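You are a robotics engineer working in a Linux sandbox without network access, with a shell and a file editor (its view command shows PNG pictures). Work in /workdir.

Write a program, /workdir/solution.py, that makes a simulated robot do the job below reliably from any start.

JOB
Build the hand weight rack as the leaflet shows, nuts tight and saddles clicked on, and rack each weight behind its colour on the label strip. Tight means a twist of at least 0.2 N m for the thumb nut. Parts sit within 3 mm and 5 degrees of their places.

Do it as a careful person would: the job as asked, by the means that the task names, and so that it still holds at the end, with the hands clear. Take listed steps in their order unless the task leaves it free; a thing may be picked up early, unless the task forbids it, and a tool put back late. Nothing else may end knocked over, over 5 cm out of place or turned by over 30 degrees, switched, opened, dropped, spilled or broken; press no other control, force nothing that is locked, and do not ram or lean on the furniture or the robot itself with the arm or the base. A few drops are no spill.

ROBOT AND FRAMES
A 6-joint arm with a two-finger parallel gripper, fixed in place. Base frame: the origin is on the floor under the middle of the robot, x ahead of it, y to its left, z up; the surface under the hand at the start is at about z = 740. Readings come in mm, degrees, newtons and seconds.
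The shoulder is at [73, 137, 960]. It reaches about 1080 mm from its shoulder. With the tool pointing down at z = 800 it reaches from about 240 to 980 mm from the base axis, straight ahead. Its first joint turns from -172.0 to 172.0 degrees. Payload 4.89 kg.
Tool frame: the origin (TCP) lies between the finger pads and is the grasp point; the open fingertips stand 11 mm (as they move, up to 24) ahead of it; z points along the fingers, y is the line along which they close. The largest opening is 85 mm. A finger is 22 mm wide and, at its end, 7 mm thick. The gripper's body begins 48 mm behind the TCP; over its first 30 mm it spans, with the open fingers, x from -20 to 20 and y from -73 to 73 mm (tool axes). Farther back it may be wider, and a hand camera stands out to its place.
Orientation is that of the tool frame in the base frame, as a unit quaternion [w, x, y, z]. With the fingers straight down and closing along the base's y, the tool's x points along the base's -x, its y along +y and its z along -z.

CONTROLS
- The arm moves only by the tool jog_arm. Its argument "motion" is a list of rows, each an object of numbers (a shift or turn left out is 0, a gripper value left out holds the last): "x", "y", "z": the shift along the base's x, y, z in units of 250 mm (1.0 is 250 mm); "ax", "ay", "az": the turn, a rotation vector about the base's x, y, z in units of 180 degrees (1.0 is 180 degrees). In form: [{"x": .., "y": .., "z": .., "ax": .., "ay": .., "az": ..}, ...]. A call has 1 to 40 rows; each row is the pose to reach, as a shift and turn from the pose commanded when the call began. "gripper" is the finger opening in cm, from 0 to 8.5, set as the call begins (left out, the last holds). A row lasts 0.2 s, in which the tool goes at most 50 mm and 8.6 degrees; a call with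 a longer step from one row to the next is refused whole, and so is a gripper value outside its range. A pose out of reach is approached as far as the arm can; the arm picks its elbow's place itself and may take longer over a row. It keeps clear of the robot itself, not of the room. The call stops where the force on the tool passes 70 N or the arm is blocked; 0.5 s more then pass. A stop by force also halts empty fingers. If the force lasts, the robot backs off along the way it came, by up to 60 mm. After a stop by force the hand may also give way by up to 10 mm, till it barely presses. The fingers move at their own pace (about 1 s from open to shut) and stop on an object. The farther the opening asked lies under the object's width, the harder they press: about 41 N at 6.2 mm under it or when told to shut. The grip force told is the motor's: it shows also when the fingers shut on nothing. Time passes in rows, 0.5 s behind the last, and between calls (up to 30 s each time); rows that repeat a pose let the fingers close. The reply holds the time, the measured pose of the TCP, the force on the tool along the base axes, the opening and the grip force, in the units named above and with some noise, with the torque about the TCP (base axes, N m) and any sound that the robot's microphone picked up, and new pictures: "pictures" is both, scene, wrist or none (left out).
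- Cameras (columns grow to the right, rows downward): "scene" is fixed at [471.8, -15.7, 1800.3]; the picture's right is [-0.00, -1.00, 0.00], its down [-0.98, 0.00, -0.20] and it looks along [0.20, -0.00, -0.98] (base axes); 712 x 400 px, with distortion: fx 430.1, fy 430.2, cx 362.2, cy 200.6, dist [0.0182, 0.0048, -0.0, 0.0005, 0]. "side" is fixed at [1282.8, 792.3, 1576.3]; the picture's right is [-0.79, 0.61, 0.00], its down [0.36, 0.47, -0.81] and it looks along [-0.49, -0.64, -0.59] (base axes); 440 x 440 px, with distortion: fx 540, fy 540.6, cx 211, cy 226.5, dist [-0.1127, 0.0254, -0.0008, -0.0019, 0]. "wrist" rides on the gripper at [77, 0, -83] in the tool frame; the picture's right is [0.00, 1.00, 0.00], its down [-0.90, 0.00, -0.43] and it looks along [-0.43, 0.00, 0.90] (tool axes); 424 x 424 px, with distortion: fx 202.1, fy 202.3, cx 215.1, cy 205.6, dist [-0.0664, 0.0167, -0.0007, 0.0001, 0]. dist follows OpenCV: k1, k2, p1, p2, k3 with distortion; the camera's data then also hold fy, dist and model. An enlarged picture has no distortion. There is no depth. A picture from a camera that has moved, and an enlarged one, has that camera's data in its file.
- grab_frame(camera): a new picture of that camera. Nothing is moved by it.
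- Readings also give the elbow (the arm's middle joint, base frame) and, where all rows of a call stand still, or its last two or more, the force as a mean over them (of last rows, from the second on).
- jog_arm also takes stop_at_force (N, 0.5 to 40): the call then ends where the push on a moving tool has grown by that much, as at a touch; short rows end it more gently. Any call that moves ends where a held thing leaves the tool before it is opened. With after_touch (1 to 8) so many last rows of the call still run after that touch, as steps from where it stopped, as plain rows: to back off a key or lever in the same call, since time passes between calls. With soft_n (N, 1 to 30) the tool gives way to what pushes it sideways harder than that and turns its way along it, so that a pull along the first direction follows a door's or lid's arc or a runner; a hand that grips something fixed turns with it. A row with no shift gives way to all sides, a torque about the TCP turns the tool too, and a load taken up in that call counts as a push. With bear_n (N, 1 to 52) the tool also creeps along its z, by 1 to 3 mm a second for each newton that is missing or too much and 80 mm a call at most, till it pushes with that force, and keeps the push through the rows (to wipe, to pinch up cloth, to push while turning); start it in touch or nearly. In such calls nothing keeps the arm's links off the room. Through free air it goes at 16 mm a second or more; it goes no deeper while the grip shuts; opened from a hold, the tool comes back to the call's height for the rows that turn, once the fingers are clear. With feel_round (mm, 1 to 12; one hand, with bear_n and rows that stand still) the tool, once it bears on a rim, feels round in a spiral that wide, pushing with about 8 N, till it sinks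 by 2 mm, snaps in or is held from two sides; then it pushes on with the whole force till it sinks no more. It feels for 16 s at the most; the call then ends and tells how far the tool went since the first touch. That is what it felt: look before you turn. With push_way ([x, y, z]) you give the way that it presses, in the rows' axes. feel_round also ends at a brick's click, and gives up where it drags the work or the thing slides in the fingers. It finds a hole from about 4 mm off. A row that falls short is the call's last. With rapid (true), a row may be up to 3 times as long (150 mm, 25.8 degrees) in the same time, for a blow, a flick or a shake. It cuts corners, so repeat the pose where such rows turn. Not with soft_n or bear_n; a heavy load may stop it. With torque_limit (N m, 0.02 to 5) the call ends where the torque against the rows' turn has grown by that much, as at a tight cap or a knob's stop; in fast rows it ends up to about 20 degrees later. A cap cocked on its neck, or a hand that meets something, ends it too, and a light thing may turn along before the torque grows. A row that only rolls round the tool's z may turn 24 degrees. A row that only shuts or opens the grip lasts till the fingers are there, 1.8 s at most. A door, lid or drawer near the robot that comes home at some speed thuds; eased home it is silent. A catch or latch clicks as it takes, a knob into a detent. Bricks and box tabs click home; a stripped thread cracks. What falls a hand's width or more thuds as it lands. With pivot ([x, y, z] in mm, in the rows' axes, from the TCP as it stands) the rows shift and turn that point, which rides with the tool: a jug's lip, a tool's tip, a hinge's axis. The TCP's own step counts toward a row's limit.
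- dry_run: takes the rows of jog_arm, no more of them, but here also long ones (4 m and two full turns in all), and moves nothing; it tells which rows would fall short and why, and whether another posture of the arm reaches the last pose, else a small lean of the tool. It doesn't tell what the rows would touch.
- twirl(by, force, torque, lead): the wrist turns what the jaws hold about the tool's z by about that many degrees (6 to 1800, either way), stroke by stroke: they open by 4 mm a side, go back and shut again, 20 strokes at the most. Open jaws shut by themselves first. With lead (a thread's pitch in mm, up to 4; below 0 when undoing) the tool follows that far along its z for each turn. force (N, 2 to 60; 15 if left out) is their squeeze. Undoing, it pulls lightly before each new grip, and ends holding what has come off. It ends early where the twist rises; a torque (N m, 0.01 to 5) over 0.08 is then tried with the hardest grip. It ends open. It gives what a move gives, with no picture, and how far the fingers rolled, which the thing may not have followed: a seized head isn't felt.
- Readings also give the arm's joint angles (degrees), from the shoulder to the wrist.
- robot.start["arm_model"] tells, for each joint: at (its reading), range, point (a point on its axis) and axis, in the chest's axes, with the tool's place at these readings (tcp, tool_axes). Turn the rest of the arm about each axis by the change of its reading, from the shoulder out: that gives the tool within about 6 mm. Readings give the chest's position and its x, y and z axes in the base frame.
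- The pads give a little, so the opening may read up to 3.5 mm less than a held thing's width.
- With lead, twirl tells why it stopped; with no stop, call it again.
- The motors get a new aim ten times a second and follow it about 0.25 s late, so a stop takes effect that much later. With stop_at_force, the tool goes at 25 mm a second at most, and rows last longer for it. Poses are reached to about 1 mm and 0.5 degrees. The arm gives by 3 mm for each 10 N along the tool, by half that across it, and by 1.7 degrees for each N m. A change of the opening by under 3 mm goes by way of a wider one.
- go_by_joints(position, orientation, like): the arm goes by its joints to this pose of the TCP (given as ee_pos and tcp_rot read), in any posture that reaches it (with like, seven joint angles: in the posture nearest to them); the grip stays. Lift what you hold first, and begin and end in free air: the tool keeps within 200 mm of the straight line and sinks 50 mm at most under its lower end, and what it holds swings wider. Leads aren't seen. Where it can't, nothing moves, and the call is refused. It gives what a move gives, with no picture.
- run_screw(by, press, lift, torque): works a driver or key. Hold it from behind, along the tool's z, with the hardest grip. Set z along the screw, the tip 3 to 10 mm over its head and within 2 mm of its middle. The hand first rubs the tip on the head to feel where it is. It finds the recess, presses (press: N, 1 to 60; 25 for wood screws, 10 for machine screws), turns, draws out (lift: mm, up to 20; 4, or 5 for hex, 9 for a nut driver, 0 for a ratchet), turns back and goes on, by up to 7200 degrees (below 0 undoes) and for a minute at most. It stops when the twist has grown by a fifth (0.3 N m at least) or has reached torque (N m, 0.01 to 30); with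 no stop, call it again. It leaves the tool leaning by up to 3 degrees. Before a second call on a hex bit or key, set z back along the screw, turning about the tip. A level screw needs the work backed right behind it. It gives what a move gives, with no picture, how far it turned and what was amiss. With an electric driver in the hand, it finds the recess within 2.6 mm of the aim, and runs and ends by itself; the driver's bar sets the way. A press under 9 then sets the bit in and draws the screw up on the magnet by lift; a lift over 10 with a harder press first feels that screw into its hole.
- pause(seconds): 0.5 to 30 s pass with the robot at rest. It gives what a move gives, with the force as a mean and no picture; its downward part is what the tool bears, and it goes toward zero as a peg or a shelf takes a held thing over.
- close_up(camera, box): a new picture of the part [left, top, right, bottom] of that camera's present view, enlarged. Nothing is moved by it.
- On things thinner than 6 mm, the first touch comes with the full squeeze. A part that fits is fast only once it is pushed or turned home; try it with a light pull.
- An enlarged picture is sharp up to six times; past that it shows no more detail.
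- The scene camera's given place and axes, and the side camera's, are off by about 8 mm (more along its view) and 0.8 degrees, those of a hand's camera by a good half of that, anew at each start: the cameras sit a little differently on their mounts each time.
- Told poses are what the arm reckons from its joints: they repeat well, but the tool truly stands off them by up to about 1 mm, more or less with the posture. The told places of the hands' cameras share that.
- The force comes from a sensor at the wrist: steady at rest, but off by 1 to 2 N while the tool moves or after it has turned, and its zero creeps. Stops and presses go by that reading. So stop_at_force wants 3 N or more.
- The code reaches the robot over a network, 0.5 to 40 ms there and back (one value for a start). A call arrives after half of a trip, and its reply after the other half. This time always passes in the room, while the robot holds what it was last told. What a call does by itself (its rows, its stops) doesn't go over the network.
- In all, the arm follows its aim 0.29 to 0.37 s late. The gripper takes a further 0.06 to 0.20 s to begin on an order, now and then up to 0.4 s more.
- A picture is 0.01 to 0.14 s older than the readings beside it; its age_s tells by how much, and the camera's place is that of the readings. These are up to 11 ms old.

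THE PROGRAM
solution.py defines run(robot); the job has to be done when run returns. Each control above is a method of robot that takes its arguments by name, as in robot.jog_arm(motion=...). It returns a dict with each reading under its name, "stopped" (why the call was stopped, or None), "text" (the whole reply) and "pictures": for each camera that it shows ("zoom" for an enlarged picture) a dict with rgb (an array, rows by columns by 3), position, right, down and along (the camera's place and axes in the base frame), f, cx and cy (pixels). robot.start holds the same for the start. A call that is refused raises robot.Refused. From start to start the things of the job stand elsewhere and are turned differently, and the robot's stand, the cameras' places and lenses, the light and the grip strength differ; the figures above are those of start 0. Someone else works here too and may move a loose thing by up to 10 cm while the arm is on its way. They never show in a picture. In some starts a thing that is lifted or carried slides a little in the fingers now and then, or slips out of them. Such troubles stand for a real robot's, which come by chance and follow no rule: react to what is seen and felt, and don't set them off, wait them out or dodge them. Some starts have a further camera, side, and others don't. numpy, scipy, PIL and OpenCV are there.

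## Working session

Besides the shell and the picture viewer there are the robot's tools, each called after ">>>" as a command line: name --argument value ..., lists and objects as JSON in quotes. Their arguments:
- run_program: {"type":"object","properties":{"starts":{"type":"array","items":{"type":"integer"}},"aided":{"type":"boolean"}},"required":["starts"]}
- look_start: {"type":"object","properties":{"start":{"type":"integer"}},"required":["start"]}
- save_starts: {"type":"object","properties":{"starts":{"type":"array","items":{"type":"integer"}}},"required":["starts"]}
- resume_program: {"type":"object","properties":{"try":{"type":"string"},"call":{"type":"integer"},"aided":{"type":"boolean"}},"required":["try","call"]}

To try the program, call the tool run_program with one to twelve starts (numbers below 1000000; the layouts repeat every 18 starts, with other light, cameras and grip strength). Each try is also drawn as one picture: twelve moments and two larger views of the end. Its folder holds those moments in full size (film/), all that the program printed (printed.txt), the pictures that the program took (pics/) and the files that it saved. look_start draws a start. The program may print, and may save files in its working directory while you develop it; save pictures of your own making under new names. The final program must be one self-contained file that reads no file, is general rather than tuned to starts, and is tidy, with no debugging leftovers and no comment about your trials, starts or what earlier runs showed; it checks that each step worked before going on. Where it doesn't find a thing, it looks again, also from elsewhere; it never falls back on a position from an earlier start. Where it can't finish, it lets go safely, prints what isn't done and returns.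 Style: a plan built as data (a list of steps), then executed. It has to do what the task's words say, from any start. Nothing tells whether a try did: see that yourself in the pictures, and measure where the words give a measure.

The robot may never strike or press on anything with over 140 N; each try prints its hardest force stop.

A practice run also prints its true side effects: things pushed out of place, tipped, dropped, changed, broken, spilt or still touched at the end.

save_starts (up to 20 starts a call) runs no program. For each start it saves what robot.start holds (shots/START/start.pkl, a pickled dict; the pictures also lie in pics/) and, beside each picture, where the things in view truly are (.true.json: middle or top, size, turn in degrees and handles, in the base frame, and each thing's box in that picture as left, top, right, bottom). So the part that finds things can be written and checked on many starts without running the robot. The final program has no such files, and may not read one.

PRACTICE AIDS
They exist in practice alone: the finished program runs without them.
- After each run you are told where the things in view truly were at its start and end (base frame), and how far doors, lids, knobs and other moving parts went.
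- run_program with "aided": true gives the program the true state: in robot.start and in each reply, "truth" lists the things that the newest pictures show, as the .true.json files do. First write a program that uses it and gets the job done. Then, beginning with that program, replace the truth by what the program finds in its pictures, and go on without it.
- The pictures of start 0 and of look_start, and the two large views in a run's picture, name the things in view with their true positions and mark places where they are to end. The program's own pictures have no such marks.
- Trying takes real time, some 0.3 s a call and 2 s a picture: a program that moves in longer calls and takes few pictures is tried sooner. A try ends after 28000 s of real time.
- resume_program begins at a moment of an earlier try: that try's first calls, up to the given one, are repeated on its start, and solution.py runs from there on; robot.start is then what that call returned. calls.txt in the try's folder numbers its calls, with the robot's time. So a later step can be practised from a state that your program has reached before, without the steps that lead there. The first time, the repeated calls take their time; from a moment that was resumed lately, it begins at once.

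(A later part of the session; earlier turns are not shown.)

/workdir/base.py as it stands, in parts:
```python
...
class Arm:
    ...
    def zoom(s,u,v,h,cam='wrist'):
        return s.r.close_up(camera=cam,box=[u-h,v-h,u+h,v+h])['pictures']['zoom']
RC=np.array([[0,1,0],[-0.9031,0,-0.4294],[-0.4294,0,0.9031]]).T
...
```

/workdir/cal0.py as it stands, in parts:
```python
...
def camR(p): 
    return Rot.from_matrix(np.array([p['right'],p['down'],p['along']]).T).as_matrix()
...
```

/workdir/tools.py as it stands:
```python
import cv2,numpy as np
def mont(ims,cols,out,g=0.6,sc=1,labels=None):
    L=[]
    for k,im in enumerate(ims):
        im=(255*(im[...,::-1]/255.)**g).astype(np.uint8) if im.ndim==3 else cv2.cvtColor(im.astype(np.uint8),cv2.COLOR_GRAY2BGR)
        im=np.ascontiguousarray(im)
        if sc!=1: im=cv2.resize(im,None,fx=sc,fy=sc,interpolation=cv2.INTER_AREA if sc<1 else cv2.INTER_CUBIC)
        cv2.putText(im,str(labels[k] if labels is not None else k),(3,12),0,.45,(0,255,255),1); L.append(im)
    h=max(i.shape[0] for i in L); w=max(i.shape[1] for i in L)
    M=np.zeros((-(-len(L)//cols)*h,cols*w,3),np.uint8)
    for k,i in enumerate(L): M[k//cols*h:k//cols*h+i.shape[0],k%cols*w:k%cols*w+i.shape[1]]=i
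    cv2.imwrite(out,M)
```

>>> run_program --starts '[0,19,38,57,76,95,114,133]' --aided true

```text
start 0: the program ran to its end; ended at 52 s after 41 calls; force stops 0; side effects: none; picture: runs/005_start0/film.png
truly, at the start (base frame, mm): hand weight rack frame middle [734.0, -176.0, 780.0], turned -135.0 degrees; rack rail middle [647.0, -77.0, 751.0], turned -132.0 degrees; rack rail middle [605.0, -21.0, 751.0], turned -135.0 degrees; label strip middle [586.0, 37.0, 747.0], turned -131.0 degrees; vinyl hand weight middle [939.0, 38.0, 761.0], turned -64.0 degrees; vinyl hand weight middle [820.0, 250.0, 761.0], turned -28.0 degrees; vinyl hand weight middle [1037.0, -19.0, 764.0], turned -29.0 degrees; vinyl hand weight middle [886.0, 177.0, 764.0], turned -48.0 degrees; thumb nut middle [751.0, 171.0, 749.0], turned -132.0 degrees; rack saddle middle [421.0, -172.0, 754.0], turned -162.0 degrees; rack saddle middle [457.0, -268.0, 754.0], turned 163.0 degrees; rack saddle middle [530.0, -319.0, 754.0], turned 55.0 degrees; rack saddle middle [577.0, -376.0, 754.0], turned -153.0 degrees; thumb nut middle [839.0, 79.0, 749.0], turned -150.0 degrees; rack saddle middle [336.0, -213.0, 754.0], turned -121.0 degrees; rack saddle middle [386.0, -302.0, 754.0], turned -135.0 degrees
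truly, at the end (base frame, mm): hand weight rack frame middle [734.0, -176.0, 780.0], turned -135.0 degrees; rack rail middle [647.0, -77.0, 751.0], turned -132.0 degrees; rack rail middle [605.0, -21.0, 751.0], turned -135.0 degrees; label strip middle [586.0, 37.0, 747.0], turned -131.0 degrees; vinyl hand weight middle [939.0, 38.0, 761.0], turned -64.0 degrees; vinyl hand weight middle [820.0, 250.0, 761.0], turned -28.0 degrees; vinyl hand weight middle [1037.0, -19.0, 764.0], turned -29.0 degrees; vinyl hand weight middle [886.0, 177.0, 764.0], turned -48.0 degrees; thumb nut middle [751.0, 171.0, 749.0], turned -132.0 degrees; rack saddle middle [421.0, -172.0, 754.0], turned -162.0 degrees; rack saddle middle [457.0, -268.0, 754.0], turned 163.0 degrees; rack saddle middle [530.0, -319.0, 754.0], turned 55.0 degrees; rack saddle middle [577.0, -376.0, 754.0], turned -153.0 degrees; thumb nut middle [839.0, 79.0, 749.0], turned -150.0 degrees; rack saddle middle [336.0, -213.0, 754.0], turned -121.0 degrees; rack saddle middle [386.0, -302.0, 754.0], turned -135.0 degrees
[376.0, 25.0, 23.0], 'yaw': -132.0, 'tilt': 0, 'foot_top_z': [740.0, 763.0]}, {'name': 'rack rail', 'centre': [605.0, -21.0, 751.0], 'size': [376.0, 25.0, 23.0], 'yaw': -135.0, 'tilt': 0, 'foot_top_z': [740.0, 763.0]}, {'name': 'label strip', 'centre': [586.0, 37.0, 747.0], 'size': [290.0, 24.0, 14.0], 'yaw': -131.0, 'tilt': 0, 'foot_top_z': [740.0, 754.0]}, {'name': 'vinyl hand weight', 'centre': [939.0, 38.0, 761.0], 'size': [49.0, 130.0, 42.0], 'yaw': -64.0, 'tilt': 0, 'foot_top_z': [740.0, 782.0]}, {'name': 'vinyl hand weight', 'centre': [820.0, 250.0, 761.0], 'size': [49.0, 130.0, 42.0], 'yaw': -28.0, 'tilt': 0, 'foot_top_z': [740.0, 782.0]}, {'name': 'vinyl hand weight', 'centre': [1037.0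, -19.0, 764.0], 'size': [55.0, 135.0, 48.0], 'yaw': -29.0, 'tilt': 0, 'foot_top_z': [740.0, 788.0]}, {'name': 'vinyl hand weight', 'centre': [886.0, 177.0, 764.0], 'size': [55.0, 135.0, 48.0], 'yaw': -48.0, 'tilt': 0, 'foot_top_z': [740.0, 788.0]}, {'name': 'thumb nut', 'centre': [751.0, 171.0, 749.0], 'size': [27.0, 26.0, 18.0], 'yaw': -132.0, 'tilt': 0, 'foot_top_z': [740.0, 758.0]}, {'name': 'rack saddle', 'centre': [421.0, -172.0, 754.0], 'size': [52.0, 33.0, 28.0], 'yaw': -162.0, 'tilt': 0, 'foot_top_z': [740.0, 768.0]}, {'name': 'rack saddle', 'centre': [457.0, -268.0, 754.0], 'size': [52.0, 33.0, 28.0], 'yaw': 163.0, 'tilt': 0, 'foot_top_z': [740.0, 768.0]}, {'name': 'rack saddle', 'centre': [530.0, -319.0, 754.0], 'size': [52.0, 33.0, 28.0], 'yaw': 55.0, 'tilt': 0, 'foot_top_z': [740.0, 768.0]}, {'name': 'rack saddle', 'centre': [577.0, -376.0, 754.0], 'size': [52.0, 33.0, 28.0], 'yaw': -153.0, 'tilt': 0, 'foot_top_z': [740.0, 768.0]}, {'name': 'thumb nut', 'centre': [839.0, 79.0, 749.0], 'size': [27.0, 26.0, 18.0], 'yaw': -150.0, 'tilt': 0, 'foot_top_z': [740.0, 758.0]}, {'name': 'rack saddle', 'centre': [336.0, -213.0, 754.0], 'size': [52.0, 33.0, 28.0], 'yaw': -121.0, 'tilt': 0, 'foot_top_z': [740.0, 768.0]}, {'name': 'rack saddle', 'centre': [386.0, -302.0, 754.0], 'size': [52.0, 33.0, 28.0], 'yaw': -135.0, 'tilt': 0, 'foot_top_z': [740.0, 768.0]}], 'pictures': {}}
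[-59.7 -58.8  -0.3] ['stopped', 'text', 'time_s', 'ee_pos', 'tcp_rot', 'contact_force', 'ft_torque', 'finger_gap', 'gripper_force', 'joint angles', 'elbow', "joints allow a turn about the tool's z of", 'chest position', 'chest axes', 'truth', 'pictures']
[-59.5 -58.5  -0.4] [0.001, 0.906, 0.423, 0.0]
[-59.5 -58.5  -0.4] [0.001, 0.906, 0.423, 0.0]
[-59.5 -58.5  -0.4] [0.001, 0.906, 0.423, 0.0]

start 19: the program ran to its end; ended at 39 s after 29 calls; force stops 0; side effects: none; picture: runs/005_start19/film.png
truly, at the start (base frame, mm): hand weight rack frame middle [700.0, -131.0, 780.0], turned -133.0 degrees; rack rail middle [600.0, -56.0, 751.0], turned -134.0 degrees; rack rail middle [561.0, -8.0, 751.0], turned -140.0 degrees; label strip middle [501.0, 34.0, 747.0], turned -139.0 degrees; vinyl hand weight middle [935.0, 128.0, 761.0], turned -74.0 degrees; vinyl hand weight middle [818.0, 311.0, 761.0], turned -45.0 degrees; vinyl hand weight middle [1046.0, 56.0, 764.0], turned -73.0 degrees; vinyl hand weight middle [886.0, 256.0, 764.0], turned -42.0 degrees; thumb nut middle [783.0, 184.0, 749.0], turned -133.0 degrees; rack saddle middle [347.0, -157.0, 754.0], turned -156.0 degrees; rack saddle middle [410.0, -200.0, 754.0], turned -122.0 degrees; rack saddle middle [463.0, -273.0, 754.0], turned 107.0 degrees; rack saddle middle [583.0, -375.0, 754.0], turned -155.0 degrees; thumb nut middle [721.0, 157.0, 749.0], turned 91.0 degrees; rack saddle middle [295.0, -238.0, 754.0], turned -113.0 degrees; rack saddle middle [337.0, -334.0, 754.0], turned -143.0 degrees
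truly, at the end (base frame, mm): hand weight rack frame middle [700.0, -131.0, 780.0], turned -133.0 degrees; rack rail middle [600.0, -56.0, 751.0], turned -134.0 degrees; rack rail middle [561.0, -8.0, 751.0], turned -140.0 degrees; label strip middle [501.0, 34.0, 747.0], turned -139.0 degrees; vinyl hand weight middle [935.0, 128.0, 761.0], turned -74.0 degrees; vinyl hand weight middle [818.0, 311.0, 761.0], turned -45.0 degrees; vinyl hand weight middle [1046.0, 56.0, 764.0], turned -73.0 degrees; vinyl hand weight middle [886.0, 256.0, 764.0], turned -42.0 degrees; thumb nut middle [783.0, 184.0, 749.0], turned -133.0 degrees; rack saddle middle [347.0, -157.0, 754.0], turned -156.0 degrees; rack saddle middle [410.0, -200.0, 754.0], turned -122.0 degrees; rack saddle middle [463.0, -273.0, 754.0], turned 107.0 degrees; rack saddle middle [583.0, -375.0, 754.0], turned -155.0 degrees; thumb nut middle [721.0, 157.0, 749.0], turned 91.0 degrees; rack saddle middle [295.0, -238.0, 754.0], turned -113.0 degrees; rack saddle middle [337.0, -334.0, 754.0], turned -143.0 degrees
survey [-330, -70, 420] ['out of reach, approached as far as the arm can: row 8 (row 8: joint 3 at its end (1 is at the shoulder); short by 36.0 mm and 0.0 degrees)']

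start 38: the program ran to its end; ended at 39 s after 29 calls; force stops 0; side effects: none; picture: runs/005_start38/film.png
truly, at the start (base frame, mm): hand weight rack frame middle [800.0, -203.0, 780.0], turned -138.0 degrees; rack rail middle [670.0, -127.0, 751.0], turned -135.0 degrees; rack rail middle [617.0, -81.0, 751.0], turned -131.0 degrees; label strip middle [577.0, -28.0, 747.0], turned -133.0 degrees; vinyl hand weight middle [981.0, 70.0, 761.0], turned -35.0 degrees; vinyl hand weight middle [853.0, 246.0, 761.0], turned -45.0 degrees; vinyl hand weight middle [1062.0, 8.0, 764.0], turned -52.0 degrees; vinyl hand weight middle [946.0, 185.0, 764.0], turned -46.0 degrees; thumb nut middle [760.0, 86.0, 749.0], turned 31.0 degrees; rack saddle middle [449.0, -245.0, 754.0], turned -130.0 degrees; rack saddle middle [492.0, -287.0, 754.0], turned -139.0 degrees; rack saddle middle [545.0, -341.0, 754.0], turned -127.0 degrees; rack saddle middle [653.0, -447.0, 754.0], turned -146.0 degrees; thumb nut middle [826.0, 62.0, 749.0], turned -124.0 degrees; rack saddle middle [356.0, -295.0, 754.0], turned -119.0 degrees; rack saddle middle [404.0, -212.0, 754.0], turned -125.0 degrees
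truly, at the end (base frame, mm): hand weight rack frame middle [800.0, -203.0, 780.0], turned -138.0 degrees; rack rail middle [670.0, -127.0, 751.0], turned -135.0 degrees; rack rail middle [617.0, -81.0, 751.0], turned -131.0 degrees; label strip middle [577.0, -28.0, 747.0], turned -133.0 degrees; vinyl hand weight middle [981.0, 70.0, 761.0], turned -35.0 degrees; vinyl hand weight middle [853.0, 246.0, 761.0], turned -45.0 degrees; vinyl hand weight middle [1062.0, 8.0, 764.0], turned -52.0 degrees; vinyl hand weight middle [946.0, 185.0, 764.0], turned -46.0 degrees; thumb nut middle [760.0, 86.0, 749.0], turned 31.0 degrees; rack saddle middle [449.0, -245.0, 754.0], turned -130.0 degrees; rack saddle middle [492.0, -287.0, 754.0], turned -139.0 degrees; rack saddle middle [545.0, -341.0, 754.0], turned -127.0 degrees; rack saddle middle [653.0, -447.0, 754.0], turned -146.0 degrees; thumb nut middle [826.0, 62.0, 749.0], turned -124.0 degrees; rack saddle middle [356.0, -295.0, 754.0], turned -119.0 degrees; rack saddle middle [404.0, -212.0, 754.0], turned -125.0 degrees
survey [-330, -70, 420] ['out of reach, approached as far as the arm can: row 4 (row 4: joint 3 at its end (1 is at the shoulder); short by 22.0 mm and 0.0 degrees)']

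start 57: the program ran to its end; ended at 39 s after 29 calls; force stops 0; side effects: none; picture: runs/005_start57/film.png
truly, at the start (base frame, mm): hand weight rack frame middle [693.0, -148.0, 780.0], turned 42.0 degrees; rack rail middle [602.0, -28.0, 751.0], turned -137.0 degrees; rack rail middle [568.0, 16.0, 751.0], turned -133.0 degrees; label strip middle [514.0, 39.0, 747.0], turned -131.0 degrees; vinyl hand weight middle [915.0, 183.0, 761.0], turned -38.0 degrees; vinyl hand weight middle [746.0, 269.0, 761.0], turned -42.0 degrees; vinyl hand weight middle [1016.0, 73.0, 764.0], turned -11.0 degrees; vinyl hand weight middle [846.0, 243.0, 764.0], turned -42.0 degrees; thumb nut middle [767.0, 168.0, 749.0], turned -122.0 degrees; rack saddle middle [370.0, -165.0, 754.0], turned -152.0 degrees; rack saddle middle [446.0, -213.0, 754.0], turned -137.0 degrees; rack saddle middle [464.0, -279.0, 754.0], turned -130.0 degrees; rack saddle middle [575.0, -370.0, 754.0], turned -146.0 degrees; thumb nut middle [806.0, 62.0, 749.0], turned -119.0 degrees; rack saddle middle [293.0, -224.0, 754.0], turned 161.0 degrees; rack saddle middle [360.0, -292.0, 754.0], turned -157.0 degrees
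truly, at the end (base frame, mm): hand weight rack frame middle [693.0, -148.0, 780.0], turned 42.0 degrees; rack rail middle [602.0, -28.0, 751.0], turned -137.0 degrees; rack rail middle [568.0, 16.0, 751.0], turned -133.0 degrees; label strip middle [514.0, 39.0, 747.0], turned -131.0 degrees; vinyl hand weight middle [915.0, 183.0, 761.0], turned -38.0 degrees; vinyl hand weight middle [746.0, 269.0, 761.0], turned -42.0 degrees; vinyl hand weight middle [1016.0, 73.0, 764.0], turned -11.0 degrees; vinyl hand weight middle [846.0, 243.0, 764.0], turned -42.0 degrees; thumb nut middle [767.0, 168.0, 749.0], turned -122.0 degrees; rack saddle middle [370.0, -165.0, 754.0], turned -152.0 degrees; rack saddle middle [446.0, -213.0, 754.0], turned -137.0 degrees; rack saddle middle [464.0, -279.0, 754.0], turned -130.0 degrees; rack saddle middle [575.0, -370.0, 754.0], turned -146.0 degrees; thumb nut middle [806.0, 62.0, 749.0], turned -119.0 degrees; rack saddle middle [293.0, -224.0, 754.0], turned 161.0 degrees; rack saddle middle [360.0, -292.0, 754.0], turned -157.0 degrees
survey [-330, -70, 420] ['out of reach, approached as far as the arm can: row 7 (row 7: joint 3 at its end (1 is at the shoulder); short by 9.0 mm and 0.0 degrees)']

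start 76: the program ran to its end; ended at 37 s after 29 calls; force stops 0; side effects: none; picture: runs/005_start76/film.png
truly, at the start (base frame, mm): hand weight rack frame middle [608.0, -234.0, 780.0], turned -138.0 degrees; rack rail middle [510.0, -131.0, 751.0], turned -132.0 degrees; rack rail middle [448.0, -108.0, 751.0], turned -135.0 degrees; label strip middle [394.0, -92.0, 747.0], turned -136.0 degrees; vinyl hand weight middle [873.0, 10.0, 761.0], turned -43.0 degrees; vinyl hand weight middle [655.0, 178.0, 761.0], turned -39.0 degrees; vinyl hand weight middle [913.0, -79.0, 764.0], turned -42.0 degrees; vinyl hand weight middle [762.0, 146.0, 764.0], turned -41.0 degrees; thumb nut middle [664.0, 60.0, 749.0], turned -150.0 degrees; rack saddle middle [232.0, -236.0, 754.0], turned -116.0 degrees; rack saddle middle [327.0, -309.0, 754.0], turned -126.0 degrees; rack saddle middle [381.0, -379.0, 754.0], turned -93.0 degrees; rack saddle middle [489.0, -454.0, 754.0], turned -103.0 degrees; thumb nut middle [788.0, -59.0, 749.0], turned -133.0 degrees; rack saddle middle [180.0, -356.0, 754.0], turned -127.0 degrees; rack saddle middle [236.0, -428.0, 754.0], turned -153.0 degrees
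truly, at the end (base frame, mm): hand weight rack frame middle [608.0, -234.0, 780.0], turned -138.0 degrees; rack rail middle [510.0, -131.0, 751.0], turned -132.0 degrees; rack rail middle [448.0, -108.0, 751.0], turned -135.0 degrees; label strip middle [394.0, -92.0, 747.0], turned -136.0 degrees; vinyl hand weight middle [873.0, 10.0, 761.0], turned -43.0 degrees; vinyl hand weight middle [655.0, 178.0, 761.0], turned -39.0 degrees; vinyl hand weight middle [913.0, -79.0, 764.0], turned -42.0 degrees; vinyl hand weight middle [762.0, 146.0, 764.0], turned -41.0 degrees; thumb nut middle [664.0, 60.0, 749.0], turned -150.0 degrees; rack saddle middle [232.0, -236.0, 754.0], turned -116.0 degrees; rack saddle middle [327.0, -309.0, 754.0], turned -126.0 degrees; rack saddle middle [381.0, -379.0, 754.0], turned -93.0 degrees; rack saddle middle [489.0, -454.0, 754.0], turned -103.0 degrees; thumb nut middle [788.0, -59.0, 749.0], turned -133.0 degrees; rack saddle middle [180.0, -356.0, 754.0], turned -127.0 degrees; rack saddle middle [236.0, -428.0, 754.0], turned -153.0 degrees

start 95: the program ran to its end; ended at 38 s after 29 calls; force stops 0; side effects: none; picture: runs/005_start95/film.png
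truly, at the start (base frame, mm): hand weight rack frame middle [639.0, -279.0, 780.0], turned -138.0 degrees; rack rail middle [540.0, -192.0, 751.0], turned -137.0 degrees; rack rail middle [476.0, -144.0, 751.0], turned -132.0 degrees; label strip middle [447.0, -93.0, 747.0], turned -132.0 degrees; vinyl hand weight middle [898.0, 35.0, 761.0], turned -17.0 degrees; vinyl hand weight middle [726.0, 147.0, 761.0], turned -48.0 degrees; vinyl hand weight middle [974.0, -78.0, 764.0], turned -9.0 degrees; vinyl hand weight middle [810.0, 109.0, 764.0], turned -37.0 degrees; thumb nut middle [693.0, 35.0, 749.0], turned -164.0 degrees; rack saddle middle [287.0, -298.0, 754.0], turned -134.0 degrees; rack saddle middle [360.0, -346.0, 754.0], turned -148.0 degrees; rack saddle middle [399.0, -407.0, 754.0], turned -154.0 degrees; rack saddle middle [492.0, -485.0, 754.0], turned -127.0 degrees; thumb nut middle [780.0, -23.0, 749.0], turned -157.0 degrees; rack saddle middle [191.0, -356.0, 754.0], turned -97.0 degrees; rack saddle middle [282.0, -399.0, 754.0], turned -126.0 degrees
truly, at the end (base frame, mm): hand weight rack frame middle [639.0, -279.0, 780.0], turned -138.0 degrees; rack rail middle [540.0, -192.0, 751.0], turned -137.0 degrees; rack rail middle [476.0, -144.0, 751.0], turned -132.0 degrees; label strip middle [447.0, -93.0, 747.0], turned -132.0 degrees; vinyl hand weight middle [898.0, 35.0, 761.0], turned -17.0 degrees; vinyl hand weight middle [726.0, 147.0, 761.0], turned -48.0 degrees; vinyl hand weight middle [974.0, -78.0, 764.0], turned -9.0 degrees; vinyl hand weight middle [810.0, 109.0, 764.0], turned -37.0 degrees; thumb nut middle [693.0, 35.0, 749.0], turned -164.0 degrees; rack saddle middle [287.0, -298.0, 754.0], turned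 -134.0 degrees; rack saddle middle [360.0, -346.0, 754.0], turned -148.0 degrees; rack saddle middle [399.0, -407.0, 754.0], turned -154.0 degrees; rack saddle middle [492.0, -485.0, 754.0], turned -127.0 degrees; thumb nut middle [780.0, -23.0, 749.0], turned -157.0 degrees; rack saddle middle [191.0, -356.0, 754.0], turned -97.0 degrees; rack saddle middle [282.0, -399.0, 754.0], turned -126.0 degrees

start 114: the program ran to its end; ended at 39 s after 29 calls; force stops 0; side effects: none; picture: runs/005_start114/film.png
truly, at the start (base frame, mm): hand weight rack frame middle [562.0, -305.0, 780.0], turned -139.0 degrees; rack rail middle [445.0, -212.0, 751.0], turned -141.0 degrees; rack rail middle [431.0, -128.0, 751.0], turned -134.0 degrees; label strip middle [380.0, -88.0, 747.0], turned -136.0 degrees; vinyl hand weight middle [764.0, -29.0, 761.0], turned -41.0 degrees; vinyl hand weight middle [677.0, 188.0, 761.0], turned -35.0 degrees; vinyl hand weight middle [871.0, -64.0, 764.0], turned -59.0 degrees; vinyl hand weight middle [728.0, 120.0, 764.0], turned -48.0 degrees; thumb nut middle [653.0, 27.0, 749.0], turned -164.0 degrees; rack saddle middle [223.0, -231.0, 754.0], turned -134.0 degrees; rack saddle middle [266.0, -353.0, 754.0], turned 142.0 degrees; rack saddle middle [327.0, -424.0, 754.0], turned -135.0 degrees; rack saddle middle [413.0, -499.0, 754.0], turned -132.0 degrees; thumb nut middle [697.0, -6.0, 749.0], turned -133.0 degrees; rack saddle middle [179.0, -352.0, 754.0], turned -53.0 degrees; rack saddle middle [223.0, -432.0, 754.0], turned -127.0 degrees
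truly, at the end (base frame, mm): hand weight rack frame middle [562.0, -305.0, 780.0], turned -139.0 degrees; rack rail middle [445.0, -212.0, 751.0], turned -141.0 degrees; rack rail middle [431.0, -128.0, 751.0], turned -134.0 degrees; label strip middle [380.0, -88.0, 747.0], turned -136.0 degrees; vinyl hand weight middle [764.0, -29.0, 761.0], turned -41.0 degrees; vinyl hand weight middle [677.0, 188.0, 761.0], turned -35.0 degrees; vinyl hand weight middle [871.0, -64.0, 764.0], turned -59.0 degrees; vinyl hand weight middle [728.0, 120.0, 764.0], turned -48.0 degrees; thumb nut middle [653.0, 27.0, 749.0], turned -164.0 degrees; rack saddle middle [223.0, -231.0, 754.0], turned -134.0 degrees; rack saddle middle [266.0, -353.0, 754.0], turned 142.0 degrees; rack saddle middle [327.0, -424.0, 754.0], turned -135.0 degrees; rack saddle middle [413.0, -499.0, 754.0], turned -132.0 degrees; thumb nut middle [697.0, -6.0, 749.0], turned -133.0 degrees; rack saddle middle [179.0, -352.0, 754.0], turned -53.0 degrees; rack saddle middle [223.0, -432.0, 754.0], turned -127.0 degrees

start 133: the program ran to its end; ended at 39 s after 29 calls; force stops 0; side effects: none; picture: runs/005_start133/film.png
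truly, at the start (base frame, mm): hand weight rack frame middle [782.0, -268.0, 780.0], turned -134.0 degrees; rack rail middle [701.0, -149.0, 751.0], turned 43.0 degrees; rack rail middle [614.0, -147.0, 751.0], turned -134.0 degrees; label strip middle [581.0, -101.0, 747.0], turned -133.0 degrees; vinyl hand weight middle [987.0, 32.0, 761.0], turned -43.0 degrees; vinyl hand weight middle [895.0, 179.0, 761.0], turned -53.0 degrees; vinyl hand weight middle [1083.0, -17.0, 764.0], turned -25.0 degrees; vinyl hand weight middle [918.0, 83.0, 764.0], turned -42.0 degrees; thumb nut middle [741.0, 52.0, 749.0], turned -154.0 degrees; rack saddle middle [436.0, -235.0, 754.0], turned -142.0 degrees; rack saddle middle [507.0, -340.0, 754.0], turned -151.0 degrees; rack saddle middle [588.0, -417.0, 754.0], turned -125.0 degrees; rack saddle middle [630.0, -469.0, 754.0], turned -124.0 degrees; thumb nut middle [909.0, -61.0, 749.0], turned -160.0 degrees; rack saddle middle [387.0, -384.0, 754.0], turned -129.0 degrees; rack saddle middle [424.0, -448.0, 754.0], turned -118.0 degrees
truly, at the end (base frame, mm): hand weight rack frame middle [782.0, -268.0, 780.0], turned -134.0 degrees; rack rail middle [701.0, -149.0, 751.0], turned 43.0 degrees; rack rail middle [614.0, -147.0, 751.0], turned -134.0 degrees; label strip middle [581.0, -101.0, 747.0], turned -133.0 degrees; vinyl hand weight middle [987.0, 32.0, 761.0], turned -43.0 degrees; vinyl hand weight middle [895.0, 179.0, 761.0], turned -53.0 degrees; vinyl hand weight middle [1083.0, -17.0, 764.0], turned -25.0 degrees; vinyl hand weight middle [918.0, 83.0, 764.0], turned -42.0 degrees; thumb nut middle [741.0, 52.0, 749.0], turned -154.0 degrees; rack saddle middle [436.0, -235.0, 754.0], turned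 -142.0 degrees; rack saddle middle [507.0, -340.0, 754.0], turned -151.0 degrees; rack saddle middle [588.0, -417.0, 754.0], turned -125.0 degrees; rack saddle middle [630.0, -469.0, 754.0], turned -124.0 degrees; thumb nut middle [909.0, -61.0, 749.0], turned -160.0 degrees; rack saddle middle [387.0, -384.0, 754.0], turned -129.0 degrees; rack saddle middle [424.0, -448.0, 754.0], turned -118.0 degrees
survey [-330, -70, 420] ['out of reach, approached as far as the arm can: row 5 (row 5: joint 3 at its end (1 is at the shoulder); short by 28.0 mm and 0.0 degrees)']
```

```bash
cd /workdir; cut -c1-700 runs/005_start0/printed.txt | sed "s/'truth.*//" ; python3 - <<'E'
import pickle,numpy as np
from cal0 import camR
from scipy.spatial.transform import Rotation as Rot
from base import RC
from tools import *
np.set_printoptions(precision=2,suppress=True,linewidth=150)
for s in (0,19):
    T,D,S=pickle.load(open(f'runs/005_start{s}/geo.pkl','rb'))
    for d in D[::2]: print(d['R'].T@(d['pic']['position']-d['p']), d['pic']['position']-d['p']-d['R']@[77,0,-83.3],Rot.from_matrix(camR(d['pic'])@RC.T@d['R'].T).as_rotvec(degrees=True), d['p']-d['cp'],Rot.from_matrix(d['R']@d['cR'].T).as_rotvec(degrees=True))
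print(d['keys'],{k:v for k,v in D[0]['pic'].items() if k in('f','cx','cy')})
ims=[]
for s,k in ((0,0),(19,5),(38,11),(57,12),(76,13),(95,11)):
    T,D,S=pickle.load(open(f'runs/005_start{s}/geo.pkl','rb')); ims.append(D[k]['pic']['rgb'])
import glob
ims+=[cv2.imread(f)[:424,:424,::-1] for f in sorted(glob.glob('runs/005_start0/pics/*zoom.png'))[-2:]]
mont(ims,4,'v/a.png',.8)
E
```

```text
survey [-330, -70, 420] ['out of reach, approached as far as the arm can: row 7 (row 7: joint 3 at its end (1 is at the shoulder); short by 42.0 mm and 0.0 degrees)']
{'stopped': None, 'text': 'would fall short: row 1 (row 1: joint 3 at its end (1 is at the shoulder); short by 499.0 mm and 0.0 degrees; no clear posture reaches the last pose from here)', 'would fall short': 'row 1 (row 1: joint 3 at its end (1 is at the shoulder); short by 499.0 mm and 0.0 degrees; no clear posture reaches the last pose from here)', 
{'stopped': None, 'text': 'every row is in reach', 'every row is in reach': '', 
{'stopped': None, 'text': "would fall short: row 1 (row 1: the arm would meet the robot's body; short by 32.0 mm and 0.0 degrees; no clear posture reaches the last pose from here; it does with the tool turned by [-11.0, 11.0, 0.0] degrees about the base axes)", 'would fall short': "row 1 (row 1: the arm would meet the robot's body; short by 32.0 mm and 0.0 degrees; no clear posture reaches the last pose from here; it does with the tool turned by [-11.0, 11.0, 0.0] degrees about the base axes)", 
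{'stopped': None, 'text': 'would fall short: row 2 (row 2: joint 3, 6 at its end (1 is at the shoulder); short by 1.0 mm and 109.0 degrees; another posture of the arm reaches the last pose)', 'would fall short': 'row 2 (row 2: joint 3, 6 at its end (1 is at the shoulder); short by 1.0 mm and 109.0 degrees; another posture of the arm reaches the last pose)', 
[-59.7 -58.8  -0.3] ['stopped', 'text', 'time_s', 'ee_pos', 'tcp_rot', 'contact_force', 'ft_torque', 'finger_gap', 'gripper_force', 'joint angles', 'elbow', "joints allow a turn about the tool's z of", 'chest position', 'chest axes', 
[-59.5 -58.5  -0.4] [0.001, 0.906, 0.423, 0.0]
[-59.5 -58.5  -0.4] [0.001, 0.906, 0.423, 0.0]
[-59.5 -58.5  -0.4] [0.001, 0.906, 0.423, 0.0]
[ 77.86  -0.37 -83.4 ] [-0.87  0.34  0.1 ] [-0.09 -0.03 -0.07] [ 0.22 -0.22  0.  ] [ 0.15  0.06 -0.03]
[ 77.63  -0.64 -83.27] [-0.86  0.03  0.24] [-0.13  0.06 -0.02] [-0.12  0.17 -0.2 ] [-0.05 -0.12 -0.12]
[ 77.31   0.76 -83.51] [-0.75  0.32  0.22] [-0.03  0.08  0.02] [-0.53  0.17 -0.4 ] [ 0.06  0.15 -0.23]
[ 77.3    0.39 -83.56] [-0.49  0.07  0.26] [0.08 0.07 0.01] [-0.48  0.22  0.1 ] [-0.04  0.11 -0.23]
[ 76.32  -1.16 -83.42] [-1.3   0.34  0.12] [-0.06  0.07  0.04] [ 0.09 -0.11 -0.1 ] [-0.06 -0.15  0.03]
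[ 76.46  -0.88 -83.52] [-1.    0.24  0.22] [-0.04  0.08  0.09] [ 0.23 -0.07 -0.3 ] [-0.06 -0.15  0.03]
[ 77.65  -0.67 -83.26] [-0.93 -0.01 -0.04] [-0.06 -0.05  0.03] [-0.3  0.3  0. ] [ 0.04  0.11 -0.13]
[ 77.64  -0.35 -83.26] [-0.71  0.18 -0.04] [-0.15  0.01  0.07] [-0.35 -0.42  0.1 ] [ 0.04  0.11 -0.07]
[ 77.48  -0.26 -83.02] [-0.59  0.07 -0.14] [-0.1  -0.03  0.  ] [-0.11 -0.28  0.1 ] [ 0.05 -0.04  0.11]
[ 77.24   0.55 -83.  ] [-0.56  0.21 -0.3 ] [-0.06 -0.01  0.09] [0.18 0.42 0.1 ] [-0.    0.   -0.23]
[ 77.59   0.63 -83.5 ] [-0.86  0.01  0.2 ] [-0.07 -0.02  0.07] [-0.16  0.36  0.2 ] [-0.    0.   -0.23]
[ 76.3   -0.69 -83.2 ] [-0.98 -0.04 -0.1 ] [-0.12  0.06 -0.03] [0.3  0.36 0.3 ] [ 0.   -0.    0.13]
[ 76.59  -0.68 -83.6 ] [-0.78  0.16  0.3 ] [-0.13  0.06 -0.01] [-0.08  0.38  0.1 ] [ 0.   -0.    0.13]
[ 77.37  -0.08 -83.28] [-0.33  0.19 -0.02] [-0.14  0.06 -0.03] [0.29 0.36 0.1 ] [-0.02 -0.36  0.04]
['stopped', 'text', '1.32 times; it has an f, cx and cy of its own', 'truth', 'pictures'] {'f': 189.6, 'cx': 215.0, 'cy': 205.1}
```

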